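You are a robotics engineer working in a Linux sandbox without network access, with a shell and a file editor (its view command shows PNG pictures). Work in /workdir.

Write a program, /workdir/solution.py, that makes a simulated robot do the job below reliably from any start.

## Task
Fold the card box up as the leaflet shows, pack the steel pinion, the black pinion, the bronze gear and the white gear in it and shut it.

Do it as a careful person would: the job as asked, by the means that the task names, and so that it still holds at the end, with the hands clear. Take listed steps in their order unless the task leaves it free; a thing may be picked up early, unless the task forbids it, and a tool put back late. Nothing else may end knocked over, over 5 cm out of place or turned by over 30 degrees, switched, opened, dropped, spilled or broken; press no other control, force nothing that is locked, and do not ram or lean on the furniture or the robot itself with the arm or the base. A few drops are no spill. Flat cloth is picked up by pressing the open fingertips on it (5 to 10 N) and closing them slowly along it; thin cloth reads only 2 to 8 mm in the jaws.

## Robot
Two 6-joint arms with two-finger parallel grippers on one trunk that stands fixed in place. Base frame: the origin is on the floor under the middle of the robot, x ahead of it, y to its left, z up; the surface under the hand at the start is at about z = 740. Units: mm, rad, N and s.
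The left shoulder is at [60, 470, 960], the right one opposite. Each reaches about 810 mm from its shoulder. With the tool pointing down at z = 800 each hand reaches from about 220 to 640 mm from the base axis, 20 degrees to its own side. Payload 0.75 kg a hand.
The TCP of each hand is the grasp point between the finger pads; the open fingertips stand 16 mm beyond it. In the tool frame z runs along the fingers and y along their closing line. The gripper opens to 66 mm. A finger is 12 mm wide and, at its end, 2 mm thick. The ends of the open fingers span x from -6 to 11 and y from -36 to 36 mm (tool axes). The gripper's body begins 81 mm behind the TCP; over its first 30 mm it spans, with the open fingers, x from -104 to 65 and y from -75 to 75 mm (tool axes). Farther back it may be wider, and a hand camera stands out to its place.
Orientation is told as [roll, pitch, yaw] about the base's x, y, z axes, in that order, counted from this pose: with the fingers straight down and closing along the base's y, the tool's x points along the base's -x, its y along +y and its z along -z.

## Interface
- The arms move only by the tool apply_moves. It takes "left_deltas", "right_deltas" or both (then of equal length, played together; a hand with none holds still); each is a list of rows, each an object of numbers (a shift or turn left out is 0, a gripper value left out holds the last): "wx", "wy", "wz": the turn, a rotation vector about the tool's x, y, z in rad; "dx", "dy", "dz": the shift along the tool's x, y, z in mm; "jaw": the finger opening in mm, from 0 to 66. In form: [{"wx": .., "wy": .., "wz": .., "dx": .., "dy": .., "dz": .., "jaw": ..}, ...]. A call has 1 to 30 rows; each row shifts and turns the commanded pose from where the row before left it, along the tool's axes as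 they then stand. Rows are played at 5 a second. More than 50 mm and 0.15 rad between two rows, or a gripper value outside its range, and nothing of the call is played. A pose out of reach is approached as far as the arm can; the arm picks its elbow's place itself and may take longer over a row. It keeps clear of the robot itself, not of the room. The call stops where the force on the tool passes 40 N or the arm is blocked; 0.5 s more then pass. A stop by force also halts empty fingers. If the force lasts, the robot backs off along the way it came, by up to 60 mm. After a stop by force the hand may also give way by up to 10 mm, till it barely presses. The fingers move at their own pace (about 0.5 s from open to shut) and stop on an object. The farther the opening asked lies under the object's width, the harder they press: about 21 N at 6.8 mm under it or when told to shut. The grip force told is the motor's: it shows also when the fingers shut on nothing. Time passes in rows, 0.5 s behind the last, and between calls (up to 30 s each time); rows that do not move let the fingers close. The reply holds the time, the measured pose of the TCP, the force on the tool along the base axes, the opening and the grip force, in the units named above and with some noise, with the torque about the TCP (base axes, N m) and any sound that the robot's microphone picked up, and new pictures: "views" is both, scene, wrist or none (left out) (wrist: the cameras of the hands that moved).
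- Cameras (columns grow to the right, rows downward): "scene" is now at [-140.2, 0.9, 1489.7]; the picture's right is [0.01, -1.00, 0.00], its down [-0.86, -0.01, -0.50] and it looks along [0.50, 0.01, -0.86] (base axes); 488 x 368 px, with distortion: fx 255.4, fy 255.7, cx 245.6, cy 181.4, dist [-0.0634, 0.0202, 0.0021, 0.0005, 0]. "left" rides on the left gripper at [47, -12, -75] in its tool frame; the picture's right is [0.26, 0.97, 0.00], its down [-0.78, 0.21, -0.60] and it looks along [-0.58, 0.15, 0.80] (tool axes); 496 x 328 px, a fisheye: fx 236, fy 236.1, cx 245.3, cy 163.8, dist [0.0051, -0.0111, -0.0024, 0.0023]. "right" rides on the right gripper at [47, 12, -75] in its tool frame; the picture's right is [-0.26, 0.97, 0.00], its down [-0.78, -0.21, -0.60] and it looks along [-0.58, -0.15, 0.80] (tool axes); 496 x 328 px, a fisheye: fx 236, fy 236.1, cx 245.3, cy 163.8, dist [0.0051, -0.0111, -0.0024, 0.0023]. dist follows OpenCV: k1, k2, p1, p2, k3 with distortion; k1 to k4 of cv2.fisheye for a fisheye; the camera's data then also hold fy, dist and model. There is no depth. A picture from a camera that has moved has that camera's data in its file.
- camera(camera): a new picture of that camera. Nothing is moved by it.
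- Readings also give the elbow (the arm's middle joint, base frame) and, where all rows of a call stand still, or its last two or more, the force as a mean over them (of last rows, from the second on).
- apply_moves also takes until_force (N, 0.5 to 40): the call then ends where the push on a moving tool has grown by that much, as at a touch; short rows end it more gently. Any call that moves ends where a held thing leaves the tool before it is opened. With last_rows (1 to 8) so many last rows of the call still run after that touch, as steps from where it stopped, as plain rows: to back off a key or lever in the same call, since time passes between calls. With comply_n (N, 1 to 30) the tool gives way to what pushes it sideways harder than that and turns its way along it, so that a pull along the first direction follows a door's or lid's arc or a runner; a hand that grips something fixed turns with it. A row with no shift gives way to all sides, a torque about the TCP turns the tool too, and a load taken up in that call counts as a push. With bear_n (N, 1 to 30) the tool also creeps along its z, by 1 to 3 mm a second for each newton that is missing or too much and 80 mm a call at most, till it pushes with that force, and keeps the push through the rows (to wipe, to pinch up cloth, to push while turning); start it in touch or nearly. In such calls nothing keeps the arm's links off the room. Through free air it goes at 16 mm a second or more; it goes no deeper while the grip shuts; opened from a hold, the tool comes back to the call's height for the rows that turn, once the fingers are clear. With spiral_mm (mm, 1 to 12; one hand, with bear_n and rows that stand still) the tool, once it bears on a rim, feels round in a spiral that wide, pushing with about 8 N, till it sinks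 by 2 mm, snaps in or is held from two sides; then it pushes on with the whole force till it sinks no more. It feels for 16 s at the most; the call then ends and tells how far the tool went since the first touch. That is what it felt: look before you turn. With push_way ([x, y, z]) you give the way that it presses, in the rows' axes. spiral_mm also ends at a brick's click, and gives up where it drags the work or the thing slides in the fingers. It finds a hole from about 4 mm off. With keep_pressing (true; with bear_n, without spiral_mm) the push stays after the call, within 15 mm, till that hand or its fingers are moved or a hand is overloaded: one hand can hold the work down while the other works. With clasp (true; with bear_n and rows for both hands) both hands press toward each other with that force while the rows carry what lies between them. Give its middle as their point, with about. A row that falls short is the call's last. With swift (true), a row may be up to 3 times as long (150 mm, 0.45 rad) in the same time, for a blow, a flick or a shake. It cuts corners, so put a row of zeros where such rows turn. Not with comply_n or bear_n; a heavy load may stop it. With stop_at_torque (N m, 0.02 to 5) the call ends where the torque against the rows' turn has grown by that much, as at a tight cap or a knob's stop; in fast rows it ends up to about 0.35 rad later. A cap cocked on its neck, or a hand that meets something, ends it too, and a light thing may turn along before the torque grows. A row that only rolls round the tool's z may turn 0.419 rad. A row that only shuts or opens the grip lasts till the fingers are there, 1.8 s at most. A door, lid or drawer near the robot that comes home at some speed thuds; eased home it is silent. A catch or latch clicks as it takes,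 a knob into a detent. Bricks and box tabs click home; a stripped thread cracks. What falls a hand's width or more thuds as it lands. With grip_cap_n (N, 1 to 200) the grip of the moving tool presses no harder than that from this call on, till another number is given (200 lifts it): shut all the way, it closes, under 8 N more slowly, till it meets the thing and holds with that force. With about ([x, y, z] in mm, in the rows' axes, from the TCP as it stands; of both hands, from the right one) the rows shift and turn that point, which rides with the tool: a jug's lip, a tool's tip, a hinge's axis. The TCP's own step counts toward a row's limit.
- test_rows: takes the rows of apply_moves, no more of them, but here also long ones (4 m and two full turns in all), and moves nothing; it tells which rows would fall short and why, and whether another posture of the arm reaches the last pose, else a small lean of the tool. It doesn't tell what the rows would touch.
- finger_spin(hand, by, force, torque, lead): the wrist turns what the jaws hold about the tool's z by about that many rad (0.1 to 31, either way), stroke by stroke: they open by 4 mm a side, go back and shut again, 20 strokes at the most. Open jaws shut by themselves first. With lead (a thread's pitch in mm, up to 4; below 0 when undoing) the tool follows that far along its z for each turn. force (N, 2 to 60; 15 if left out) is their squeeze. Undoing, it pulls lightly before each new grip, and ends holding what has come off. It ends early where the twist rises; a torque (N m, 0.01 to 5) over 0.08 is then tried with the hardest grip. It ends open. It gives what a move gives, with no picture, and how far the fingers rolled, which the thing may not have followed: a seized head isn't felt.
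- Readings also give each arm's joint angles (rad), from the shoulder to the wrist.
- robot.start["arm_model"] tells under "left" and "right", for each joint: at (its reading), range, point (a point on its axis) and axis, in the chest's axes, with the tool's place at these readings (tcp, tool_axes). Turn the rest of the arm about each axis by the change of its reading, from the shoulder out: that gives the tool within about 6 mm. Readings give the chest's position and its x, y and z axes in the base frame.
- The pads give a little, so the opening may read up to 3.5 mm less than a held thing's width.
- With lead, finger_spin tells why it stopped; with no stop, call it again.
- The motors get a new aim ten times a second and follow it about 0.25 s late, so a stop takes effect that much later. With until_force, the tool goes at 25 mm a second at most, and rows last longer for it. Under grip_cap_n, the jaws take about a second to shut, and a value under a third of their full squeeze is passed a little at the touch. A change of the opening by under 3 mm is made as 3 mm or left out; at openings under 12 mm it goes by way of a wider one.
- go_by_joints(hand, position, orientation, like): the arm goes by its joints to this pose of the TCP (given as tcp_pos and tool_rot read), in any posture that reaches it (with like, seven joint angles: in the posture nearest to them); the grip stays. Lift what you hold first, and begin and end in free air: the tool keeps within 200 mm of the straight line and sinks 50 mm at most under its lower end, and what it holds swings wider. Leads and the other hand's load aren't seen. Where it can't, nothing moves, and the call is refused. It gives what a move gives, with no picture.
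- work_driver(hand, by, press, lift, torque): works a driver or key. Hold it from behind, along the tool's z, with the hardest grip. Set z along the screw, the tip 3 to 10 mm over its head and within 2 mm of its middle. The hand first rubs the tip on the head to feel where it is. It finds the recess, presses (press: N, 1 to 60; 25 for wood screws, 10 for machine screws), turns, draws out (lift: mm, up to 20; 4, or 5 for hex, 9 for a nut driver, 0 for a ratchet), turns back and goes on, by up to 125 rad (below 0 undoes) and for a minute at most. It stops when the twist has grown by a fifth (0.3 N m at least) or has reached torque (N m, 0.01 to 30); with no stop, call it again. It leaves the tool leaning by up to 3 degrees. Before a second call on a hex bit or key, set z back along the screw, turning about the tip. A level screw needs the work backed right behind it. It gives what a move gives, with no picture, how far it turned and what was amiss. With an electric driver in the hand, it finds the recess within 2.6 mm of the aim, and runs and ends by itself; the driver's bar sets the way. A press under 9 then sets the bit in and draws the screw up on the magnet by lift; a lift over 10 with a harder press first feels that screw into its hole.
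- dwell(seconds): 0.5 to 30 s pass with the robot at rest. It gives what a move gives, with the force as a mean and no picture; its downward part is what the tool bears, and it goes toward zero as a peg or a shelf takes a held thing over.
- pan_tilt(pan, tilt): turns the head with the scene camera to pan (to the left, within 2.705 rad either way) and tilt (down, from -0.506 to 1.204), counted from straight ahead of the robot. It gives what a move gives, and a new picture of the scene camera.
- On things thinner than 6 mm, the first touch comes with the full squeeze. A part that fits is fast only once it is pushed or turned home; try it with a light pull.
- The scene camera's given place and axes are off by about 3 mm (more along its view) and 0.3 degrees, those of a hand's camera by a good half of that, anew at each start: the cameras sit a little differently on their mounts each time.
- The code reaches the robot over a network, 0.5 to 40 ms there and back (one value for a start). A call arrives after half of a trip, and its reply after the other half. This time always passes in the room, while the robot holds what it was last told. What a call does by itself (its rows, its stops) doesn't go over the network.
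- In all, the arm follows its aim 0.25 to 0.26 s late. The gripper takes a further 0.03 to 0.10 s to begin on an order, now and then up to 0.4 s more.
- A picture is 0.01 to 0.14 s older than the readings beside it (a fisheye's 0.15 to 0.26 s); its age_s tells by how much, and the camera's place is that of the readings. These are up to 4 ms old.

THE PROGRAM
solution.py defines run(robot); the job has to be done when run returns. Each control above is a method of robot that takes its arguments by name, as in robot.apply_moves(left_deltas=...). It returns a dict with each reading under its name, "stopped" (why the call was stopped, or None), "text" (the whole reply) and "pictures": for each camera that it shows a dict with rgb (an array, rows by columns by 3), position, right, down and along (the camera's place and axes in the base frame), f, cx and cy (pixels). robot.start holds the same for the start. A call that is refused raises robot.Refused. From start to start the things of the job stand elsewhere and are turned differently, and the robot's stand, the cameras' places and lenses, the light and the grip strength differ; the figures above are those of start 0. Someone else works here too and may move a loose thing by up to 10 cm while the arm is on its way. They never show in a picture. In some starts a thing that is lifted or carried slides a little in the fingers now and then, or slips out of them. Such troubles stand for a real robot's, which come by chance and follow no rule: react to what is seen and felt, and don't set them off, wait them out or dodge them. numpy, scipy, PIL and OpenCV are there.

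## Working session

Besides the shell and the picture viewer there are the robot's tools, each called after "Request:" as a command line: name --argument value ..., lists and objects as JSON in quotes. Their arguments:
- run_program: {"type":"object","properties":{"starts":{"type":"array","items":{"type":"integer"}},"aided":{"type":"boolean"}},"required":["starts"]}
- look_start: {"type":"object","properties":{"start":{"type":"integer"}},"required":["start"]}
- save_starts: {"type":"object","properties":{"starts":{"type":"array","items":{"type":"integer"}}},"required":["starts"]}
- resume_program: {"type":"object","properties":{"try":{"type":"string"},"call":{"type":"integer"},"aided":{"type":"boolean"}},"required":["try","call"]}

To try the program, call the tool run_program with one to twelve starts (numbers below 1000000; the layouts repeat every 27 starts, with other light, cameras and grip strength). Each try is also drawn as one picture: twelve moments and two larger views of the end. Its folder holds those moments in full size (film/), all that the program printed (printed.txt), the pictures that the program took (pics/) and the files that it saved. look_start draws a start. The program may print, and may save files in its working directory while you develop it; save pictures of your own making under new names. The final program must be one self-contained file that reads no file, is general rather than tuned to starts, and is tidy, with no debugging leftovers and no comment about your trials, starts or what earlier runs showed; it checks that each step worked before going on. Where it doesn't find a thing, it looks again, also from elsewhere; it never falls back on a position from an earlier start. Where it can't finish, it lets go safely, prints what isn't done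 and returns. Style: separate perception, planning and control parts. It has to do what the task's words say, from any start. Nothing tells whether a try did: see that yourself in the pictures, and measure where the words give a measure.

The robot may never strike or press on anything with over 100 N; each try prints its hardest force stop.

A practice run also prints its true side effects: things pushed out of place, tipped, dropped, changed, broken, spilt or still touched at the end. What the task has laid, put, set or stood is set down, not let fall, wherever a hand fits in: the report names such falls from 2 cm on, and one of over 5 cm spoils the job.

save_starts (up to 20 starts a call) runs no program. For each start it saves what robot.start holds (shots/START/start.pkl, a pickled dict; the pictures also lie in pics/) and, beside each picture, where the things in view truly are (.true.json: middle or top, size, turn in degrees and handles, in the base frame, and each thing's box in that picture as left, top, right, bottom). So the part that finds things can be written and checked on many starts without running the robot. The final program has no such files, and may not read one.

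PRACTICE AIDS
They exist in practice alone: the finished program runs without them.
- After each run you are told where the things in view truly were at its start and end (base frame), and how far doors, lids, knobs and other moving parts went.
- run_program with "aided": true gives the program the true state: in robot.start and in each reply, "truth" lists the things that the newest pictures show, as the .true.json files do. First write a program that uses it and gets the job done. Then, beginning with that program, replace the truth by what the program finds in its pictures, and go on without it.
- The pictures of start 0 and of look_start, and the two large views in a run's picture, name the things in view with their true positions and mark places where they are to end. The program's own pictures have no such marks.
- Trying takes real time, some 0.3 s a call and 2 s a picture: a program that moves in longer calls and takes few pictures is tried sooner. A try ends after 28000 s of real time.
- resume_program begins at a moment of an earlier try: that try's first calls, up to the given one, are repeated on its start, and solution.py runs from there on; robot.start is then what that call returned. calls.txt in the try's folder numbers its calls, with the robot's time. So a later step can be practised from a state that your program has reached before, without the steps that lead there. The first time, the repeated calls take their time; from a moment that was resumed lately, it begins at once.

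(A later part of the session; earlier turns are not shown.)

```bash
cd /workdir && cat src/d_plan.py
```

```text
# ----------------------------------------------------------------------------
# Planning: where the hands, the box and the gears go
# ----------------------------------------------------------------------------
SIDES = {"near": -1, "far": 1}
ENDS = {"front": -1, "back": 1}
# Places of the box at which both arms can work on a panel, clear of the robot's base plate.
WORK = {"near": (408, 45, 0), "far": (354, -80, 0), "front": (375, -45, 0), "back": (375, 45, 0),
        "lid": (360, 14, 0)}
# Per side wall: attitude of the prying hand (a low corner of its fingertip leads), holder's lean.
PRYING = {"near": (attitude(105, 8, 15), 33), "far": (attitude(78, -12, 21), 28)}
SWEPT = {"near": 152, "far": 148}  # how far the fingertip has to go for a side to stay upright
# Rolling the inner wall over: front wall's angle, bend beyond it, fingertip's distance from the
# crease, lean, force and drag. Then drawing it in while its tabs scrape: y, lean, force and lift.
ROLL = ((70, 28, 20, 22, 3), (88, 32, 18, 24, 5), (90, 48, 17, 26, 8), (90, 62, 17, 26, 10),
        (88, 76, 17, 26, 11), (86, 90, 17, 24, 11), (85, 104, 19, 22, 10), (86, 118, 23, 20, 9, 2),
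        (88, 132, 28, 16, 7, 3), (90, 142, 32, 16, 5, 3), (90, 144, 38, 16, 4, 2), (90, 144, 48, 10, 3, 2))
PULL = ((-54, 8, 5, 2), (-61, 6, 9, 3), (-65, 4, 14, 4), (-68, 2, 18, 4), (-70, 0, 22, 4),
        (-72, -2, 25, 3), (-72, -3.5, 25, 0), (-72, -4.5, 12, 0), (-68, -5, 0, 0))
SLOTS = {"left": vec((32, 33), (-32, 33), (-32, -24), (32, -24)),
         "right": vec((32, -24), (-32, -24), (-32, 33), (32, 33))}
GEAR_COUNT = 4
DISC = 11.0  # how thick a gear is beside its hub
REACH = 580.0  # from the shoulder to the wrist
PACK_LEAN = 12
LOW = 26.0  # gears are carried this high, just clear of the others


def at(box, point, rotation, finger=None, jaw=None, push=None):
    """A step with the fingertips' middle, or the tip on the side `finger`, at a point of the
    box frame."""
    across = 0.0 if finger is None else np.sign(rotation[:, 1] @ finger) * jaw / 2
    force = None if push is None else box.pose[:3, :3] @ np.asarray(push, float)
    return Step(box.pose @ tip_pose(point, rotation, across), jaw, force)


def on(box, angles, panel, point):
    """Where a point of the flat blank is in the box frame with the creases at these angles."""
    return apply(box.folded(angles).panel_frames()[panel], point)


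def axes(closing, fingers):
    return np.array([np.cross(closing, fingers), closing, fingers]).T


def between(a, b, degrees):
    return a * np.cos(np.radians(degrees)) + b * np.sin(np.radians(degrees))


def swung(out, degrees):
    """Direction of a panel that lay along `out` and is raised, and the way that it moves."""
    return between(out, EZ, degrees), between(EZ, -out, degrees)


def leaning(hand, lean, lean_x=0.0):
    """Fingers closing along x and pointing away from the hand's own side, its bulk outward."""
    s = side_of(hand)
    return attitude(90 * s, lean_x, -lean * s)


def stretch(hand, pose):
    return np.linalg.norm(apply(pose, -200 * EZ) - shoulder(hand))


def home(hand):
    """Out of the head camera's sight of the work."""
    return tip_pose((300, 520 * side_of(hand), TABLE + 170), attitude(0))


def way_home(hand, pose, box):
    """Up and out along the fingers, then over all the card that stands on the hand's side."""
    card = placed(box, ...)[0]
    tip = apply(pose, TIP * EZ)
    top = max([TABLE + 75, *card[(card[:, 1] - tip[1]) * side_of(hand) > -30, 2]])
    out = frame(position=np.clip(top + 30 - tip[2], 0, 90) * unit(EZ - pose[:3, 2])) @ pose
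    over, end = out.copy(), home(hand)
    over[2, 3] = max(out[2, 3], top + 45)
    end[2, 3] = max(end[2, 3], over[2, 3])
    return [out, over, Step(end, OPEN), home(hand)]


def viewpoint(hand, target, rotation, far):
    """A pose within reach from which the hand's camera looks at a target from so far away."""
    s = side_of(hand)
    camera, sight = vec(47, -12 * s, -75), unit((-0.58, 0.15 * s, 0.8))
    pose = frame(rotation, target - rotation @ (camera + far * sight))
    while stretch(hand, pose) > REACH - 20:
        pose[:2, 3] += 5 * unit((shoulder(hand) - pose[:3, 3])[:2] * (0.3, 1))
    return pose


def survey_poses(hand, box):
    """Views of the blank with the wrist turned every way, which show up the arm's flaws."""
    s = side_of(hand)
    middle = np.maximum(apply(box.pose, (0, 60, 0)), (340, -np.inf, 0))
    views = ((0, -20, 0, 280, 20), (0, -20, 30, 240, 80), (90, 5, -15, 260, 20), (130, 10, -5, 260, -20),
             (90, -15, 15, 300, 80), (0, 10, 10, 290, 20), (-45, -10, 15, 240, 20), (-90, 0, 26, 230, 20),
             (-70, -15, 5, 270, -10), (0, -10, 40, 250, 20))
    return [viewpoint(hand, middle + s * aside * EY, attitude(-s * heading, lean_x, -s * lean_y), far)
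            for heading, lean_x, lean_y, far, aside in views]


def drag_pose(box, hand, spot, height):
    return tip_pose(apply(box.pose, (*spot, height)), leaning(hand, 15, -10))


def drag_spots(start, end):
    """A spot on the flat card for each hand that it can reach all the way."""
    def merit(hand, spot):
        poses = [drag_pose(box, hand, spot, 0) for box in (start, end)]
        room = min(min(pose[0, 3] - 245, REACH - stretch(hand, pose)) for pose in poses)
        return min(room, 15) - 0.05 * abs(spot[0]) + 0.02 * abs(spot[1])

    walled = max(start.angles["near side"], start.angles["far side"]) > 20
    rows = {"left": (150, 175, 200), "right": (-135,) if walled else (-30, -60, -110)}
    return {hand: max(((x, y) for x in range(-60, 61, 15) for y in rows[hand]),
                      key=lambda spot: merit(hand, spot)) for hand in HANDS}


def swept_area(box):
    """All that the card covers on its way to and between the work places."""
    places = [box.place + share * (WORK["near"] - box.place) for share in np.linspace(0, 1, 8)]
    for a, b in (("near", "far"), ("far", "front"), ("front", "back"), ("back", "lid")):
        places += list(np.linspace(WORK[a], WORK[b], 5))
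    return cKDTree(np.vstack([apply(Box(place).pose, BORDER)[:, :2] for place in places]))


def gear_attitude(hand, point, lean):
    """Fingers leaning away from the shoulder, toward a point."""
    way = unit(point - shoulder(hand)[:2])
    return attitude(np.degrees(np.arctan2(way[1], way[0])), *(lean * way))


def lean_of(rotation):
    return np.degrees(np.arccos(-rotation[2, 2]))


def gear_pose(point, height, rotation):
    """The fingertips' lowest edge so high over a point of the table."""
    lowest = min(1, lean_of(rotation) / 20) * TIP_X * rotation[:, 0]
    return tip_pose(vec(*point, TABLE + height) - lowest, rotation)


def reaches(hand, point, rotation):
    """Whether a hand gets to a gear, and above it, with neither elbow nor wrist straight."""
    poses = [gear_pose(point, height, rotation) for height in (DISC, 85)]
    limit = REACH - 10 + max(0, lean_of(rotation) - 30)
    return all(stretch(hand, pose) < limit and inverse(hand, pose)[4] > 0.2 for pose in poses)


def picking_attitude(hand, gear):
    """The least lean at which a hand reaches a gear."""
    for lean in range(PACK_LEAN, 51, 2):
        if reaches(hand, gear, gear_attitude(hand, gear, lean)):
            return gear_attitude(hand, gear, lean)
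    raise Failure("a gear is out of reach")


def gear_hand(point):
    return "left" if point[1] > 0 else "right"


def parking_spot(hand, gear, rotation, spots, area):
    """Of the bare spots, one near the hand's far corner that the card never comes to."""
    s = side_of(hand)
    spots = spots[(spots[:, 0] < 565) & (spots[:, 1] * s > 300) & (spots[:, 1] * s < 500)]
    spots = spots[area.query(spots)[0] > 52]
    for spot in sorted(spots, key=lambda spot: np.linalg.norm(spot - (560, 490 * s))):
        if all(reaches(hand, point, rotation) for point in np.linspace(spot, gear, 7)[:-1]):
            return spot
    raise Failure("no room to set a gear aside")


def free_slot(slots, taken):
    """The first slot that has room for a gear, or else the roomiest."""
    return max(slots, key=lambda slot: min([50, *(np.linalg.norm(slot - other) for other in taken)]))


def packing_way(box, hand, gear, slot):
    """(point, height) from a gear to its slot: low over the table, round the lid, over a wall."""
    lane = [(185, 250), (178, 110), (135, 35)] if hand == "left" else [(slot[0], -128)]
    *lane, spot = (apply(box.pose, (*point, 0))[:2] for point in (*lane, slot))
    return [(point, LOW) for point in (gear, *lane)] + [(lane[-1], 68), (spot, 68)]


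def ear_grip(box, side, end, angle, jaw, high=30, force=0.0):
    """The fingers across an ear from above, with the ear folded to this angle."""
    out, away = SIDES[side] * EX, ENDS[end] * EY
    up, inward = swung(out, np.interp(angle, (0, 45), (box.angles[f"{side} side"], 90)))
    fingers = between(-up, between(away, inward, max(angle, 10)), 8 if side == "near" else 5)
    closing = SIDES[side] * np.cross(between(away, inward, max(angle, 10)), up)
    point = 81.5 * out + 78.2 * away + 1.5 * EZ + high * up + 45 * between(away, inward, angle)
    return at(box, point, axes(closing, fingers), jaw=jaw, push=force * between(away, inward, angle + 90))


def roll_finger(box, front, bend, radius, lean, force, drag=0.0, back=0.0):
    """The leading fingertip on the inner wall, which is bent by `bend` from the front wall."""
    rim = min(90, 0.58 * bend)
    wall = box.folded({"front": front, "rim": rim, "inner": bend - rim}).panel_frames()["inner"]
    return at(box, apply(wall, (0, -141.4 - radius, -back)), attitude(0, -5, lean), EY, OPEN,
              force * wall[:3, 2] - drag * wall[:3, 1])


def lid_carry(box, back, lid):
    """The lower finger under the flap, with the back wall and the lid at these angles."""
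    rotation = attitude(0, -10, -np.interp(back + lid, (55, 110), (35, 25)))
    inward = rotation[:, 2] if back + lid < 60 else -swung(EY, back + lid)[0]
    edge = on(box, {"back": back, "lid": lid}, "flap", (0, 330, 0))
    return at(box, edge + 32 * inward, rotation, EY, np.interp(back, (40, 70), (OPEN, 28)))


def wing_grip(box, side, angle, jaw, along=115):
    """The fingers across a wing from the flap's end. They fold it to this angle and keep the
    lid steep enough for the wrist."""
    steeper = np.interp(angle, (30, 120), (0, max(0, 48 - box.angles["back"] - box.angles["lid"])))
    lid = box.folded({"back": box.angles["back"] + steeper}).panel_frames()["lid"]
    wing, normal = (lid[:3, :3] @ way for way in swung(SIDES[side] * EX, angle))
    lean = np.interp(angle, (60, 135), (8, 33 if side == "near" else 22))
    point = apply(lid, (77 * SIDES[side], 134.6 + along, CARD / 2)) + 33 * wing
    return at(box, point, axes(-normal, -between(lid[:3, 1], wing, lean)), jaw=jaw)


def flap_grip(box, angle, jaw, out=24):
    """The fingers across the flap, which they fold to this angle while they draw the lid back."""
    give = np.interp(angle, (40, 110), (0, 1))
    angles = {"flap": angle, "back": box.angles["back"] - 9 * give, "lid": box.angles["lid"] - 7 * give}
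    flap = box.folded(angles).panel_frames()["flap"]
    fingers = -between(flap[:3, 1], -flap[:3, 0], np.interp(angle, (20, 110), (0, 25)))
    return at(box, apply(flap, (0, 287.4 + out, CARD / 2)), axes(-flap[:3, 2], fingers), jaw=jaw)


def behind_lid(box, back, lid, up, gap=0.0):
    """The upper finger on the lid's outer face, so far up from its hinge."""
    point = on(box, {"back": back, "lid": lid}, "lid", (0, 134.6 + up, -gap))
    return at(box, point, attitude(0, -5, -60), -EY, 56, FREE)


def astride(box, inner, outer, push=FREE):
    """One fingertip at each of two points in the box's middle plane, `inner` nearer its middle."""
    line = inner - outer
    lean = np.degrees(np.arctan(line[2] / line[1]))
    return at(box, inner, attitude(0, -5, lean), line, min(OPEN, np.linalg.norm(line)), push)


def over_hinge(box, lid):
    """One finger keeps the back wall upright while the other bends the lid down."""
    angles = {"back": 90, "lid": lid}
    return astride(box, on(box, angles, "lid", (0, 179.6, 0)), on(box, angles, "back", (0, 121.5, 0)), -8 * EY)


def over_flap(box, lid, flap, gap=0.0, push=FREE):
    """One finger holds the lid down while the other bends the flap in."""
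    angles = {"back": 90, "lid": lid, "flap": flap}
    return astride(box, on(box, angles, "lid", (0, 250.6, -gap)), on(box, angles, "flap", (0, 315.4, -gap)), push)


def on_lid(box, lid, lean, jaw):
    point = on(box, {"back": 90, "lid": lid}, "lid", (0, 250.6, 0))
    return at(box, point, attitude(0, -5, lean), EY, jaw, FREE)
```

```bash
cd /workdir && sed -n 1,330p src/e_job.py
```

```text
# ----------------------------------------------------------------------------
# The job
# ----------------------------------------------------------------------------
class Job:
    """The leaflet's steps. Each begins and ends with the hands at home and is checked by a look."""

    def __init__(self, robot):
        self.rig = Rig(robot)
        self.box = None
        self.scene = None
        self.doing = "finding the box"
        self.unsure = {}
        self.presses = 0
        self.packed = []
        self.fallen = []

    def do(self):
        self.survey()
        self.fold()
        self.pack()
        self.close()

    def fold(self):
        for side in SIDES:
            self.attempt(f"folding the {side} side up", lambda: self.fold_side(side), self.over(f"{side} side", 84), 6)
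        for end in ENDS:
            self.attempt(f"folding the {end} ears in", lambda: self.fold_ears(end), lambda: not self.open_ears(end))
        self.attempt("raising the front wall", self.raise_front, self.over("front", 28), 6)
        self.attempt("locking the front wall", self.lock_front, self.is_locked)
        self.attempt("raising the back wall", self.raise_back, self.over("back", 25))
        for side in SIDES:
            self.attempt(f"folding the {side} wing", lambda: self.fold_wing(side), self.over(f"{side} wing", 76))
        self.attempt("folding the flap", self.fold_flap, self.over("flap", 48))

    def pack(self):
        self.attempt("packing the gears", self.pack_one, lambda: len(self.packed) == GEAR_COUNT, 14)

    def close(self):
        self.attempt("shutting the lid", self.shut, self.is_shut)

    def give_up(self):
        try:
            self.let_go()
        except Failure as problem:
            print(f"The hands could not be drawn back ({problem}).")

    def over(self, crease, least):
        return lambda: self.box.angles[crease] > least

    def attempt(self, name, action, done, tries=4):
        """Act and look until the step is done. An action marks the creases that it works on."""
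        outer, self.doing = self.doing, name
        for _ in range(tries):
            if done():
                break
            try:
                action()
            except Failure as problem:
                print(f"{name}: {problem}")
            self.let_go()
            self.look(self.unsure)
            self.unsure = {}
        if not done():
            raise Hopeless("it did not work in several tries")
        self.doing = outer

    # Looking

    def find_blank(self):
        """Look for the flat blank with the head, turning it if need be."""
        for pan, tilt in ((0, 0.95), (0.4, 0.95), (-0.4, 0.95)):
            self.rig.turn_head(pan, tilt)
            scene = self.rig.picture("scene")
            box, agree = fit_box([scene], search_box(scene, Box((350, 0, 0)), range(-72, 73, 4)))
            if agree > 60:
                return scene, box
        raise Hopeless("the blank is not in sight")

    def survey(self):
        """Find the blank and calibrate arms and cameras on it."""
        rig = self.rig
        rig.go({hand: [home(hand)] for hand in HANDS})
        for hand in HANDS:
            rig.anchor(hand)
        for _ in range(3):
            scene, box = self.find_blank()
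            views = [scene]
            for hand in HANDS:
                views += [rig.picture(hand, [pose]) for pose in survey_poses(hand, box)]
                rig.go({hand: [home(hand)]}, 300)
            if distance(self.find_blank()[1].pose, box.pose)[0] > 3:
                continue
            self.box, mounts, flaws, agree = calibrate(views, box)
            if np.median(agree) > 60:
                rig.calibrate(mounts, flaws)
                return self.look()
        raise Hopeless("the pictures of the blank do not agree")

    def inspect(self, point, lean=-22, far=300):
        """A picture of a point of the box frame by the nearer hand, from above or, with the
        fingers leaning forward, from the robot's side."""
        target = apply(self.box.pose, point)
        hand = gear_hand(target)
        view = self.rig.picture(hand, [viewpoint(hand, target, attitude(0, lean), far)])
        self.rig.go({hand: [home(hand)]}, 300)
        return view

    def look(self, hoped=None):
        """Update the box; `hoped` gives the angles hoped for at the creases just worked on."""
        hoped, before = hoped or {}, self.box
        for pan in (None, 0.4, -0.4):
            if pan:
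                self.rig.turn_head(pan, 0.95)
            self.scene = self.rig.picture("scene")
            box, agree = find_box([self.scene], before, hoped)
            if agree > 60:
                break
        else:
            raise Hopeless("the box is not to be seen")
        self.box = box
        if any("side" in name or "ear" in name for name in hoped):
            closer = self.inspect((0, 70 * np.sign(box.place[1]), 0))
        elif max(hoped.get("front", 0), hoped.get("lid", 0)) > 80:
            closer = self.inspect((60, -80, 50), 25)
        else:
            return
        self.box = find_box([self.scene, closer], Box(box.place, before.angles), hoped)[0]

    def approach(self, paths, speed=250.0):
        """Go near the box and make sure that nobody has moved it meanwhile."""
        self.rig.go(paths, speed)
        if not is_there(self.rig.picture("scene"), self.box):
            raise Failure("the box has been moved")

    def tip(self, hand, finger=None):
        """Where the fingertips' middle, or the tip on the side `finger`, is in the box frame."""
        arm = self.rig.arms[hand]
        pose = np.linalg.inv(self.box.pose) @ arm.pose
        across = 0.0 if finger is None else np.sign(pose[:3, 1] @ finger) * arm.jaw / 2
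        return apply(pose, (TIP_X, across, TIP))

    def slid(self, hand):
        """How far the box has taken a hand along that presses on it."""
        arm = self.rig.arms[hand]
        return (apply(arm.pose, TIP * EZ) - apply(arm.target, TIP * EZ)) @ self.box.pose[:3, :3] * (1, 1, 0)

    # Holding and moving the box

    def hold(self, hand, y, rotation, force):
        """Press the box's floor on the table with shut fingers."""
        rig, box = self.rig, self.box
        self.approach({hand: [at(box, (0, y - 40 * np.sign(rotation[1, 2]), 110), rotation, jaw=0)]})
        rig.go({hand: [at(box, (0, y, 60), rotation), at(box, (0, y, 16), rotation)]})
        rig.touch({hand: [at(box, (0, y, 7), rotation)]})
        rig.play({hand: [Step(push=-force * EZ)]}, 100)

    def let_go(self):
        """Ease off, open the fingers, back out and go home."""
        rig = self.rig
        for hand in sorted(HANDS, key=lambda hand: -rig.arms[hand].push[2]):
            arm = rig.arms[hand]
            if distance(arm.target, home(hand))[0] < 10:
                continue
            grips = arm.opening > arm.jaw + 1
            rig.play({hand: [Step(push=FREE, jaw=min(OPEN, arm.opening + 14) if grips else None)]}, rest=2)
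            arm.resync()
            rig.go({hand: way_home(hand, arm.target, self.box.folded(self.unsure))}, 300)
        for hand in HANDS:
            rig.anchor(hand)

    def bring(self, name):
        """Slide the blank to a work place, with no gear in its way."""
        for _ in range(5):
            self.clear_gears()
            shift, swing = distance(self.box.pose, Box(WORK[name]).pose)
            if shift < 12 and swing < 0.05:
                return
            self.drag(Box(WORK[name], self.box.angles))
            self.let_go()
            self.look()
        raise Failure("the blank does not slide into place")

    def drag(self, end):
        rig, start = self.rig, self.box
        spots = drag_spots(start, end)

        def over(box, hand, height):
            return drag_pose(box, hand, spots[hand], height)

        self.approach({hand: [Step(over(start, hand, 90), 0)] for hand in HANDS})
        rig.go({hand: [over(start, hand, 16)] for hand in HANDS})
        rig.touch({hand: [over(start, hand, 6)] for hand in HANDS}, 7)
        paths = {hand: [] for hand in HANDS}
        for hand, path in paths.items():
            off = rig.arms[hand].target @ np.linalg.inv(over(start, hand, 0))
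            for place in np.linspace(start.place, end.place, 7)[1:]:
                way = over(Box(place), hand, 0)[:3, 3] - over(start, hand, 0)[:3, 3]
                pull = 2.5 * way / max(np.linalg.norm(way), 5)
                path.append(Step(off @ over(Box(place), hand, 0), push=pull - 7 * EZ))
        rig.play(paths, 70, rest=1, together=True)
        rig.play({hand: [Step(push=FREE), frame(position=30 * EZ) @ rig.arms[hand].target] for hand in HANDS})
        self.box = end

    # Gears

    def pick(self, hand, gear, rotation, floor=0.0, jaw=56):
        """Take a gear by its hub, the fingertips resting on its disc; gives where it was."""
        def over(height):
            return gear_pose(gear, floor + height, rotation)

        rig = self.rig
        view = rig.picture(hand, [Step(over(75), OPEN)])
        seen = [other for other in find_gears(view, self.box) if np.linalg.norm(other - gear) < 14]
        if not seen:
            raise Failure("the gear is no longer there")
        gear = gear + (seen[0] - gear) * np.interp(lean_of(rotation), (20, 34), (0.6, 0.1))
        rig.go({hand: [Step(over(60), jaw), over(17)]}, 120, 2)
        rig.play({hand: [Step(jaw=31)]}, rest=1)
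        rig.touch({hand: [over(DISC + 1)]}, 4)
        rig.play({hand: [Step(jaw=0, push=-2 * EZ)]}, rest=3)
        if not self.holds_gear(hand):
            raise Failure("no gear is in the fingers")
        rig.arms[hand].settle()
        return gear

    def holds_gear(self, hand):
        return 14 < self.rig.arms[hand].opening < 54

    def put(self, hand, rotation, way, floor):
        """Carry the gear through (point, height of its underside) and set it down at the end."""
        rig, spot = self.rig, way[-1][0]
        path = [Step(gear_pose(point, DISC + height, rotation), push=FREE) for point, height in way]
        rig.go({hand: path + [gear_pose(spot, DISC + floor + 7, rotation)]}, 150, 2)
        if not self.holds_gear(hand):
            raise Failure("the gear has left the fingers")
        rig.touch({hand: [gear_pose(spot, DISC + floor + 1, rotation)]}, 5)
        rig.play({hand: [Step(jaw=rig.arms[hand].opening + 12, push=FREE)]}, rest=3)
        rig.go({hand: [gear_pose(spot, 85, rotation)]}, 150)

    def carry(self, hand, rotation, way, floor=0.0):
        """Put the gear at the end of its way, or back at the start if the arm is stopped."""
        try:
            self.put(hand, rotation, way, floor)
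        except Failure:
            arm = self.rig.arms[hand]
            if self.holds_gear(hand) and arm.jaw == 0:
                gaps = [np.linalg.norm(vec(*point, TABLE + DISC + height) - arm.pose[:3, 3]) for point, height in way]
                self.put(hand, rotation, way[int(np.argmin(gaps))::-1], 0.0)
            raise

    def park(self, gear):
        hand = gear_hand(gear)
        rotation = picking_attitude(hand, gear)
        spot = parking_spot(hand, gear, rotation, bare_spots(self.scene, 44), swept_area(self.box))
        gear = self.pick(hand, gear, rotation)
        self.carry(hand, rotation, [(gear, LOW), (spot, LOW)])

    def clear_gears(self):
        """Set aside the gears that lie in the card's way."""
        def in_the_way():
            area = swept_area(self.box)
            gears = [gear for gear in find_gears(self.scene, self.box) if area.query(gear)[0] < 44
                     or abs(gear[1]) < 300]
            return sorted(gears, key=lambda gear: -abs(gear[1]))

        self.attempt("setting the gears aside", lambda: self.park(in_the_way()[0]), lambda: not in_the_way(), 12)

    def loose_gears(self, views):
        """The gears in the box that were not set down there, in its frame, and those outside it."""
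        inside, outside = [], []
        for view in views:
            for gear in find_gears(view, self.box):
                local = apply(np.linalg.inv(self.box.pose), (*gear, TABLE))[:2]
                if np.abs(local).max() > 80:
                    outside.append(gear)
                elif all(np.linalg.norm(local - other) > 25 for other in self.packed + inside):
                    inside.append(local)
        return inside, outside

    def pack_one(self):
        inside, outside = self.loose_gears([self.scene])
        if not inside and not outside:
            points = ((78, -20, 0), (230, 260, 0), (230, -120, 0), (0, -260, 0))
            inside, outside = self.loose_gears([self.inspect(point, far=390) for point in points])
        if inside:
            return self.reseat(inside[0])
        if not outside:
            raise Failure("no gear is in sight")
        gear = min(outside, key=lambda gear: abs(gear[1]))
        hand = gear_hand(gear)
        rotation = gear_attitude(hand, self.box.place[:2], PACK_LEAN)
        if not reaches(hand, gear, rotation):
            return self.park(gear)
        slot = free_slot(SLOTS[hand], self.packed)
        gear = self.pick(hand, gear, rotation)
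        self.carry(hand, rotation, packing_way(self.box, hand, gear, slot), CARD)
        self.packed.append(slot)

    def reseat(self, local):
        """Set a gear that has slipped into the box properly in a slot, if the fingers have room."""
        tried = sum(np.linalg.norm(local - other) < 25 for other in self.fallen)
        self.fallen.append(local)
        if tried < 2 and np.abs(local - (0, 3)).max() < 43:
            rotation = gear_attitude("right", self.box.place[:2], PACK_LEAN)
            slot = free_slot(sorted(SLOTS["right"], key=lambda slot: np.linalg.norm(slot - local)), self.packed)
            gear, spot = (apply(self.box.pose, (*point, 0))[:2] for point in (local, slot))
            gear = self.pick("right", gear, rotation, CARD, 36)
            self.carry("right", rotation, [(gear, LOW + CARD), (spot, LOW + CARD)], CARD)
            local = slot
        self.packed.append(local)

    # Leaflet steps 2 and 3: side walls and ears

    def set_down(self, foot, out, rotation, force):
        """Set the right hand's outer fingertip on the table, open, at a point of the box frame."""
        def finger(height):
            return at(self.box, foot + height * EZ, rotation, out, OPEN)

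        self.rig.go({"right": [finger(45), finger(15)]}, 200, 2)
        self.rig.touch({"right": [finger(5)]}, force)

    def pry(self, hinge, out, width, rotation, upto):
        """Raise a flat panel by friction on its edge until it keeps a gap. The left fingers
        rest on the floor and first slide the card against the right fingertip. Gives where
        the panel's hinge has been felt to be."""
        rig, box, holder = self.rig, self.box, self.rig.arms["left"]

        def finger(point, push=None):
```

```bash
cd /workdir && sed -n 331,600p src/e_job.py; cat dev/dbg.py dev/full.py
```

```text
            return at(box, point, rotation, out, OPEN, push)

        def on_edge(rise, down=0.0):
            angle = np.degrees(np.arcsin(rise / width))
            along, way = swung(out, angle)
            return finger(hinge + (width - 1.5) * along, min(angle / 5, 5) * way - 13 * along - down * EZ)

        self.set_down(hinge + (width + 6) * out, out, rotation, 10)
        way = box.pose[:3, :3] @ out
        rig.play({"left": [Step(frame(position=11 * way) @ holder.target, push=4 * way - 7 * EZ)]}, 30, rest=1)
        holder.settle()
        hinge = self.tip("right", out) - width * out
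        rig.play({"right": [on_edge(0, 10)], "left": [Step(push=9 * way - 25 * EZ)]}, 50, rest=1)
        for rise in (2, 5, 9, 13, *np.arange(15, width - 3, 2.0)):
            rig.play({"right": [on_edge(rise)]}, 20)
            reach = self.tip("right", out) - hinge
            if np.hypot(reach @ out, reach[2]) < width - 15:
                raise Failure("the finger slipped off the edge")
            if reach[2] > width * np.sin(np.radians(upto)):
                break
        rig.wait(6)
        top = self.tip("right", out)
        hinge = top - np.sqrt(width ** 2 - reach[2] ** 2) * out - reach[2] * EZ
        clear = hinge + (width + 6) * out + reach[2] * EZ
        rig.play({"right": [finger(top, FREE), finger(clear)], "left": [Step(push=-22 * EZ)]}, 60)
        holder.settle()
        return hinge

    def fold_side(self, side):
        """Pry a side wall up and sweep it far past upright, as the crease springs back."""
        self.bring(side)
        rig, box, out = self.rig, self.box, SIDES[side] * EX
        rotation, lean = PRYING[side]
        self.unsure = {f"{side} side": 90, f"{side} front ear": -25, f"{side} back ear": -25}

        def finger(angle, radius, push=FREE, jaw=OPEN):
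            return at(box, hinge + radius * swung(out, angle)[0], rotation, out, jaw, push)

        def pressing(angle, lift, thrust):
            along, way = swung(out, angle)
            return lift * way - thrust * along

        rig.go({"right": [at(box, 60 * out + (0, -130, 100), rotation)]})
        self.hold("left", 16, leaning("left", lean), 7)
        hinge, start = 81.5 * out - 12 * EY, box.angles[f"{side} side"]
        if start < 7:
            hinge = self.pry(hinge, out, 53.5, rotation, 18)
        hinge = hinge - 18 * EY
        brace = [Step(push=6 * box.pose[:3, :3] @ out - 25 * EZ)]
        if start < 45:
            self.set_down(hinge + 56.5 * out, out, rotation, 5)
            scoop = [finger(a, 52, pressing(a, min(a / 4, 5), 12)) for a in (0, 1, 2, 3, 5, 8, 12, 16, 20, 25, 30)]
            rig.play({"right": scoop, "left": brace}, 40, rest=1)
        else:
            rig.go({"right": [finger(60, 110), finger(start - 25, 48)], "left": brace}, 150)
        sweep = [finger(a - 2, np.interp(a, (30, 80), (52, 42)),
                        pressing(a, np.interp(a, (130, 148), (5, 10)), np.interp(a, (30, 70), (12, 0))),
                        np.interp(a, (50, 90), (OPEN, 26))) for a in (*range(40, 141, 10), 148) if a > start - 20]
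        rig.play({"right": sweep}, 70, rest=1)
        for force in range(11, 26, 2):
            reach = self.tip("right", out) - hinge - self.slid("left")
            if np.degrees(np.arctan2(reach[2], reach @ out)) > SWEPT[side]:
                break
            rig.play({"right": [finger(152, 42, pressing(152, force, 0), 26)]}, 70)
        rig.arms["right"].settle()
        rig.wait(8, right=box.pose[:3, :3] @ pressing(152, 9, 0))
        back = [finger(a, 44, FREE, np.interp(a, (80, 125), (50, 26))) for a in (135, 120, 105, 90, 78)]
        rig.play({"right": back + [finger(82, 87, jaw=50)]})

    def open_ears(self, end):
        return [side for side in SIDES if self.box.angles[f"{side} {end} ear"] < 72]

    def twist(self, hand, grip, start, most, rest):
        """With the open fingers astride a panel, grip it, bend it from `start` to `most`, let
        the crease set, ease it back to where it will rest and open the fingers."""
        rig = self.rig
        rig.play({hand: [Step(jaw=0)]}, rest=3)
        if rig.arms[hand].opening < 1:
            raise Failure("no card is in the fingers")
        try:
            rig.play({hand: [grip(a, 0, 4) for a in np.linspace(start, most, 15)[1:]]}, rest=1)
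            rig.wait(6)
            rig.play({hand: [grip(a, 0, 0) for a in np.linspace(most, rest, 5)[1:]]}, 200)
        finally:
            rig.play({hand: [grip(rest, 26, 0)]}, rest=1)

    def fold_ears(self, end):
        self.bring(end)
        rig, box, away = self.rig, self.box, ENDS[end]
        hand, holder = HANDS[::away]
        self.hold(holder, -38 * away, leaning(holder, 26), 26)
        for side in self.open_ears(end):
            def grip(angle, jaw, force=0.0, high=30):
                return ear_grip(box, side, end, angle, jaw, high, force)

            ear = f"{side} {end} ear"
            start, self.unsure[ear] = box.angles[ear], 50
            rig.go({hand: [at(box, (30 * SIDES[side], 140 * away, 100), attitude(0))]})
            rig.go({hand: [grip(start, 58, high=90), grip(start, 58, high=62)]}, 200, 3)
            rig.play({hand: [grip(start, 58), grip(max(start, 10), 20)]}, 100)
            self.twist(hand, grip, max(start, 10), 146, 88)
            self.unsure[ear] = 87
            rig.play({hand: [grip(88, 26, high=90)]})

    # Leaflet steps 4 and 5: front wall and inner wall

    def raise_front(self):
        self.bring("back")
        rig, box, out = self.rig, self.box, -EY
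        self.unsure = {"front": 45, "rim": 8, "inner": 8}

        def finger(angle, radius, lean, jaw=40):
            return at(box, hinge + radius * swung(out, angle)[0], attitude(0, -10, lean), out, jaw, FREE)

        self.hold("left", 20, leaning("left", 26), 7)
        hinge, rotation = 81.5 * out, attitude(15, -13, 10)
        if sum(box.angles[name] for name in self.unsure) < 12:
            hinge = self.pry(138 * out, out, 55, rotation, 36) - 56.5 * out
        self.set_down(hinge + 127 * out, out, rotation, 5)
        rig.play({"right": [finger(3, 128, 12, OPEN), finger(1.5, 126, 35)]}, 120)
        rig.play({"right": [finger(a, r, 35) for a, r in ((1, 106), (5, 98), (14, 92), (25, 88))]}, 40, rest=1)
        rig.play({"right": [finger(a, 86, np.interp(a, (40, 100), (35, 24))) for a in range(35, 106, 10)]}, 80, rest=1)
        rig.wait(5)
        rig.play({"right": [finger(a, 86, 24) for a in (90, 75, 60)] + [finger(68, 135, 20)]}, 120)

    def roll_front(self):
        """Roll the inner wall over the ears with one finger and draw it against them."""
        rig, box = self.rig, self.box
        self.unsure = {"front": 90, "rim": 72, "inner": 105}
        front, bent = box.angles["front"] - 5, max(15, box.angles["rim"] + box.angles["inner"] - 10)

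        def fingers(*poses):
            return [roll_finger(box, wall, max(bend, bent), *rest) for wall, bend, *rest in poses]

        self.hold("left", 20, leaning("left", 26), 27)
        rig.go({"right": fingers((front, 0, 90, 22, 0, 0, 15), (front, 0, 22, 22, 0, 0, 15))}, 200)
        rig.play({"right": fingers((front + 7, 23, 22, 22, 0), *ROLL),
                  "left": [Step(push=box.pose[:3, :3] @ (0, -6, -27))]}, 50, rest=1)
        pull = [at(box, (0, y, 10), attitude(0, -5, lean), EY, OPEN, (0, -force, lift)) for y, lean, force, lift in PULL]
        brace = [Step(push=box.pose[:3, :3] @ (0, 0.6 * force, -27)) for _, _, force, _ in PULL]
        rig.play({"right": pull, "left": brace}, 40, together=True)
        rig.play({"right": [at(box, point, attitude(0, -5, lean), EY, OPEN) for point, lean in
                            (((0, -48, 14), 10), ((0, -30, 70), 20), ((0, -50, 120), 20))]}, 80)

    def lock_front(self):
        """Roll the wall over and press on its top until the tabs click into their slots."""
        self.attempt("rolling the inner wall over", self.roll_front, self.over("front", 80))
        rig, box, rotation = self.rig, self.box, attitude(-90, -5, -8)
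        self.unsure = {"front": 90, "rim": 90, "inner": 90}
        self.approach({"right": [at(box, (0, -78, 100), rotation, jaw=20)]})
        rig.go({"right": [at(box, (0, -78, 66), rotation)]}, within=2)
        rig.touch({"right": [at(box, (0, -78, 60), rotation)]})
        for force in (12, 18, 24):
            rig.play({"right": [Step(push=-force * EZ)]}, 40, rest=2)
        self.presses += 1

    def is_locked(self):
        return self.presses > 0 and self.rig.clicks >= 2 and self.box.angles["front"] > 80

    # Leaflet steps 6 and 7: back wall, wings and flap

    def raise_back(self):
        """Tip the tray by its front wall so that the lid leaves the table, and lift the lid."""
        rig, box, rotation = self.rig, self.box, attitude(0, -5)
        self.approach({"right": [at(box, (0, -78, 100), rotation, jaw=40)]})
        rig.go({"right": [at(box, (0, -78, 30), rotation)]}, within=2)
        rig.play({"right": [Step(jaw=0)]}, rest=3)
        grip = np.linalg.inv(box.pose) @ rig.arms["right"].target
        self.box = box = Box(WORK["lid"], box.angles)
        self.unsure = {"back": 40, "lid": 8, "flap": 0}

        def tipped(angle):
            edge, swing = vec(0, -83, 0), turn(EX * np.radians(angle))
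            return box.pose @ frame(swing, edge - swing @ edge) @ grip

        def under(y, z):
            return at(box, (0, y, z), attitude(0, -10, -35), EY, OPEN)

        rig.play({"right": [tipped(0)]}, 60)
        rig.go({"left": [under(350, 90), under(350, 10)]}, within=2)
        rig.play({"right": [tipped(5), tipped(10)]}, 50, rest=2)
        rig.play({"left": [under(305, 10)]}, 80, rest=1)
        rig.play({"right": [tipped(5), Step(tipped(0), push=-15 * EZ)]}, 50, rest=1)
        way = [lid_carry(box, back, min(0.7 * back, 18)) for back in (6, 10, 15, 22, *range(30, 91, 10))]
        rig.play({"left": way + [lid_carry(box, 90, 22)]}, 120, rest=1)
        rig.wait(6)
        rig.play({"left": [lid_carry(box, *angles) for angles in ((80, 18), (65, 12), (52, 8))]}, 120, rest=1)
        rig.go({"left": [frame(position=70 * EZ) @ rig.arms["left"].target]})

    def fold_wing(self, side):
        rig, box = self.rig, self.box
        self.unsure = {f"{side} wing": 85, "flap": -10}
        start = box.angles[f"{side} wing"]
        self.hold("right", 10, leaning("right", 26), 28)
        rig.go({"left": [wing_grip(box, side, start, 50, 215), wing_grip(box, side, start, 50)]}, 200, 3)
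        self.twist("left", lambda angle, jaw, _: wing_grip(box, side, angle, jaw), start, 150, 86)
        rig.play({"left": [wing_grip(box, side, 86, 26, 215)]})

    def fold_flap(self):
        rig, box = self.rig, self.box
        self.unsure = {"flap": 61, "back": box.angles["back"], "lid": box.angles["lid"]}
        start = box.angles["flap"]
        self.hold("right", 10, leaning("right", 26), 28)
        rig.go({"left": [flap_grip(box, start + 15, 50, 85), flap_grip(box, start, 50)]}, 200, 3)
        self.twist("left", lambda angle, jaw, _: flap_grip(box, angle, jaw), start, 110, 64)
        rig.play({"left": [flap_grip(box, 64, 30, 85), at(box, (0, 300, 240), attitude(0, -5, -30))]})

    # Leaflet step 8: the lid

    def is_shut(self):
        angles = self.box.angles
        return angles["back"] > 82 and angles["back"] + angles["lid"] > 176 and angles["flap"] > 70

    def shut(self):
        rig, box = self.rig, self.box
        back, lid, flap = (box.angles[name] for name in ("back", "lid", "flap"))
        self.unsure = {"back": 89, "lid": 91, "flap": 87}

        def stop(y, z):
            return at(box, (0, y, z), attitude(0, -5, 45), EY, 0, FREE)

        self.approach({"right": [stop(-115, 80)], "left": [behind_lid(box, back, lid, 70, 45)]}, 200)
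        rig.go({"right": [stop(-95, 42), stop(-83, 42)], "left": [behind_lid(box, back, lid, 40, 12)]}, 200, 2)
        rig.play({"left": [behind_lid(box, *way) for way in np.linspace((back, lid, 40), (88, lid + 12, 44), 5)]},
                 70, rest=1)
        for angle in np.linspace(max(lid + 13, 40), 64, 4):
            rig.play({"left": [over_hinge(box, angle)], "right": [Step(push=7 * EY)]}, 40, rest=1)
        rig.play({"left": [Step(push=FREE)], "right": [Step(push=FREE), stop(-125, 70)]}, 100)
        rig.go({"right": [at(box, (0, -120, 170), attitude(0, -5, 10)), over_flap(box, 63, flap, 25),
                          over_flap(box, 63, flap, 6)]}, 200, 3)
        rig.play({"right": [over_flap(box, 64, 65)]}, 40, rest=1)
        rig.play({"right": [over_flap(box, 64, angle, push=6 * EY) for angle in (80, 95, 108, 118)]}, 40, rest=2)
        rig.play({"right": [over_flap(box, *angles, push=6 * EY) for angles in ((72, 118), (78, 114))]}, 40, rest=2)
        rig.play({"right": [on_lid(box, 78, 22, 56), on_lid(box, 78, 4, 56), on_lid(box, 79, 4, 10),
                            on_lid(box, 91, 4, 10)]}, 40, rest=2)
        rig.wait(6)
        rig.go({"left": [frame(position=(0, 60, 50)) @ rig.arms["left"].target]})


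def run(robot):
    job = Job(robot)
    try:
        job.do()
        print("The box is folded, packed and shut.")
    except (Failure, Hopeless, robot.Refused) as problem:
        print(f"Not done: {job.doing} and all that follows it ({problem}).")
        job.give_up()
# ---- dev helpers
import pickle, json, os, time, sys, traceback
np.set_printoptions(precision=1, suppress=True, linewidth=200)
TRUE_NAMES={'front':'front wall','rim':'wall top','inner':'inner wall','back':'back wall','lid':'lid','flap':'lid flap','far side':'right side','near side':'left side','far wing':'right lid wing','near wing':'left lid wing','far back ear':'right back ear','near back ear':'left back ear','far front ear':'right front ear','near front ear':'left front ear'}
SHORT={'front':'Fr','rim':'Rim','inner':'In','back':'Bk','lid':'Lid','flap':'Fl','far side':'fS','near side':'nS','far wing':'fW','near wing':'nW','far back ear':'fB','near back ear':'nB','far front ear':'fF','near front ear':'nF'}
GEARS=('steel pinion','black pinion','bronze gear','white gear')
DRY=False
def ints(v): return '('+','.join('%.0f'%x for x in v).replace('-0,','0,').replace('-0)','0)')+')'
class Spy:
    """counts calls, keeps the truth, writes log.txt"""
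    def __init__(s, robot, n=0):
        s.r=robot; s.n=n; s.start=robot.start; s.Refused=robot.Refused; s.truth={}; s.fresh=set(); s.note(robot.start); s.job=None
        s.f=open('log.txt','w'); s.last={}; s.pics=0; s.joints=[]; s.gauge=np.eye(4)
    def log(s,*a): print(*a,file=s.f,flush=True)
    def note(s, r):
        s.t=r.get('t',getattr(s,'t',0))
        if 'truth' in r:
            s.fresh=set()
            for t in r['truth']: s.truth[t['name']]=t; s.fresh.add(t['name'])
    def where(s):
        f=sys._getframe(2); o=[]
        while f:
            if isinstance(f.f_locals.get('self'),Job) and f.f_code.co_name not in('attempt','do','fold','<lambda>'): o.append('%s:%d'%(f.f_code.co_name,f.f_lineno))
            f=f.f_back
        return '<'.join(o[:2])
    def true_box(s):
        return s.gauge@table_frame(*s.place())
    def __getattr__(s, name):
        f=getattr(s.r,name)
        def g(**k):
            w=s.where(); r=f(**k); s.n+=1; s.note(r); job=s.job
            extra=[l for l in r['text'].split('\n') if not l.startswith(('t:','left_','right_','chest','head','truth','stops so far','left joints allow','right joints allow'))] if name!='camera' else []
            if name=='camera': s.pics+=1; name_='pic %s'%k['camera']
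            else: name_=name if name!='apply_moves' else ''
            o='#%d %s %s'%(s.n,w,name_)
            P=s.true_box() if 'card box' in s.truth else job.box.pose if job.box is not None else np.eye(4)
            for h in HANDS:
                a=job.rig.arms[h]
                if h+'_deltas' in k or (name=='dwell' and a.pose[2,3]<TABLE+160):
                    q=inverse(h,read_pose(r,h)); inv=np.linalg.inv(P); t=apply(inv@forward(h,q,a.flaws),(TIP_X,0,TIP)); g=apply(inv@a.target,(TIP_X,0,TIP))
                    o+=' %s%s e%s F%s j%.0f'%(h[0].upper(),ints(t),ints(t-g),ints(r[h+'_ft_force']),r[h+'_opening'])
                    s.joints.append(dict(n=s.n,hand=h,name=name,where=w,q=q,before=a.q.copy(),cmd=inverse(h,a.aim),goal=a.goal.copy(),lead=a.lead.copy(),bias=a.bias.copy(),push=a.push.copy(),rows=len(k.get(h+'_deltas',[])),force=r[h+'_ft_force']))
            print(o,s.changes(),' | '.join(extra)[:130],file=s.f,flush=True)
            return r
        return g
    def angles(s):
        return {k:s.truth['card box '+v]['now'] for k,v in TRUE_NAMES.items() if 'card box '+v in s.truth}
    def place(s):
        t=s.truth['card box']; c=np.array(t['centre'][:2]); yaw=np.radians(t['yaw'])
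        A=[(0,0)];B=[c]
        for n,p in (('front wall',(0,-81.5)),('back wall',(0,81.5)),('left side',(-81.5,0)),('right side',(81.5,0))):
            if 'card box '+n in s.fresh: A.append(p); B.append(s.truth['card box '+n]['pivot'][:2])
        if len(A)>2:
            A=np.array(A,float);B=np.array(B,float);a,b=A-A.mean(0),B-B.mean(0); yaw=np.arctan2((a[:,0]*b[:,1]-a[:,1]*b[:,0]).sum(),(a*b).sum())
            c=B.mean(0)-turn(EZ*yaw)[:2,:2]@A.mean(0)
        return vec(*c,yaw)
    def state(s):
        if 'card box' not in s.truth: return {}
        t=s.truth['card box']; p=s.place()
        o={'box':(p[0],p[1],np.degrees(p[2]),t.get('tilt',0))}
        o.update({SHORT[k]:(v,) for k,v in s.angles().items()})
        o.update({g[:2]:(*s.truth[g]['centre'],s.truth[g].get('tilt',0)) for g in GEARS if g in s.truth})
        return o
    def changes(s):
        o=[]
        for k,v in s.state().items():
            if k not in s.last or np.abs(np.subtract(v,s.last[k])).max()>=1.5: s.last[k]=v; o.append(k+(ints(v) if len(v)>1 else '=%.0f'%v))
        return ' '.join(o)
class Traced(Job):
    def __init__(s,robot):
        super().__init__(robot); robot.job=s; s.spy=robot; s.counts={}
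    def save(s,name):
        d={k:v for k,v in s.__dict__.items() if k not in('rig','spy','scene','box','counts')}
        pickle.dump(dict(n=s.spy.n,job=d,box=(s.box.place,s.box.angles),arms={h:dict(a.__dict__) for h,a in s.rig.arms.items()},
            rig={k:v for k,v in s.rig.__dict__.items() if k not in('robot','arms','reply') and not callable(v)},truth=s.spy.truth,gauge=s.spy.gauge),open('state_%03d.pkl'%s.spy.n,'wb'))
        s.spy.log('== %d t%.0f %s'%(s.spy.n,s.spy.t,name))
    def load(s,st):
        s.__dict__.update(st['job']); s.box=Box(*st['box']); s.rig.__dict__.update(st['rig']); s.spy.truth={**st['truth'],**s.spy.truth}; s.spy.gauge=st['gauge']
        for h,a in s.rig.arms.items(): a.anchored=True; a.__dict__.update(st['arms'][h])
        [s.__dict__.setdefault(k,v) for k,v in (('packed',[]),('fallen',[]),('presses',0))]
    def attempt(s,name,action,done,*a,**k):
        def traced():
            s.save(name); s.counts[name]=s.counts.get(name,0)+1
            if name==STOP_AT or s.counts[name]>(MOST+5 if 'gears' in name else MOST): raise KeyboardInterrupt
            try: action()
            except Failure as e: s.spy.log('!! ',e); raise
        super().attempt(name,traced,done,*a,**k)
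    def look(s,unsure=None):
        before=s.box; shots=[]; pic=s.rig.picture; err=None
        s.rig.picture=lambda *a,**k:(shots.append(pic(*a,**k)),seen.update({n:s.spy.truth[n] for n in s.spy.fresh}),shots[-1])[2]; seen={}
        try: super().look(unsure)
        except Hopeless as e: err=e
        finally: del s.rig.picture
        true=s.spy.angles(); fresh={k:v for k,v in true.items() if 'card box '+TRUE_NAMES[k] in seen}; b=s.box; o='   LOOK (%.0f,%.0f,%.1f)'%(*b.place[:2],np.degrees(b.place[2])); place=None
        if true:
            if (s.spy.gauge==np.eye(4)).all(): s.spy.gauge=b.pose@np.linalg.inv(table_frame(*s.spy.place())); o+=' gauge%s'%ints(10*(b.place-s.spy.place())*(1,1,57))
            T=s.spy.true_box(); place=vec(*T[:2,3],np.arctan2(T[1,0],T[0,0])); d=b.place-place; o+=' err(%.1f,%.1f,%.1f)'%(*d[:2],np.degrees(d[2]))
        s.spy.log(o,' '.join('%s=%.0f%s'%(SHORT[k],v,'[%+.0f%s]'%(v-true[k],'' if k in fresh else '?') if k in true and abs(v-true[k])>3 else '') for k,v in b.angles.items() if abs(v)>0.5 or abs(true.get(k,0))>3),err or '')
        gears={g:apply(s.spy.gauge,s.spy.truth[g]['centre']) for g in GEARS if g in s.spy.truth}
        pickle.dump(dict(views=[{k:v for k,v in x.__dict__.items() if k in('pose','focal','centre','dist','fisheye','rgb','name','q','given')} for x in shots],gains=s.rig.gains,before=(before.place,before.angles),unsure=unsure,place=place,true=true,fresh=list(fresh),gears=gears,doing=s.doing),open('look_%03d.pkl'%s.spy.n,'wb'))
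        if USE_TRUTH: s.box=Box(place if np.abs(d*(1,1,100)).max()>3 else b.place,{**before.angles,**(unsure or {}),**fresh})
        elif err: raise err
USE_TRUTH=False
STOP_AT=None; MOST=3
def script(job):
    if STATE: job.look(); job.fold(); job.pack(); job.close()
    else: job.do()
def run(robot):
    st=min([pickle.load(open(f,'rb')) for f in STATE],key=lambda st:sum(np.abs(st['arms'][h]['q']-inverse(h,read_pose(robot.start,h))).sum() for h in HANDS)) if STATE else None
    spy=Spy(robot,st['n'] if st else 0); job=Traced(spy); t0=time.time()
    if st: job.load(st)
    try: script(job); print('DONE')
    except KeyboardInterrupt: print('stopped at',job.doing)
    except (Failure,Hopeless,robot.Refused) as e: print('Not done:',job.doing,e); job.give_up()
    except Exception: print(traceback.format_exc()[-900:])
    spy.log('end'); pickle.dump(spy.joints,open('joints.pkl','wb'))
    if job.box is not None: job.save('end')
    print('calls',spy.n,'pics',spy.pics,'t %.0f real %.0f'%(spy.t,time.time()-t0),{k.split(' ',1)[1]:v for k,v in job.counts.items() if v>1})

def hand_cloud(jaw):
    P=[]
    def box(x0,x1,y0,y1,z0,z1,s=8):
        g=[np.linspace(a,b,max(2,int(abs(b-a)/s)+1)) for a,b in((x0,x1),(y0,y1),(z0,z1))]
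        G=np.stack(np.meshgrid(*g,indexing='ij'),-1); m=np.zeros(G.shape[:3],bool); m[[0,-1]]=1; m[:,[0,-1]]=1; m[:,:,[0,-1]]=1; P.append(G[m])
    for z in np.linspace(16,-75,24):
        x0=np.interp(-z,[-16,52],[0,-30]); x1=np.interp(-z,[-16,52],[9,28]); yi=np.interp(-z,[-16,55],[0,5]); yo=np.interp(-z,[-16,30,55],[2,21,25])
        for s in (1,-1): box(x0,x1,s*(jaw/2+yi),s*(jaw/2+yo),z,z,6)
    box(-30,20,-76,76,-75,-125); box(-104,-45,-25,25,-88,-132); box(38,62,-25,25,-71,-92); box(-35,35,-35,35,-125,-230); box(-70,-30,-20,20,-110,-140)
    return np.vstack(P)
```

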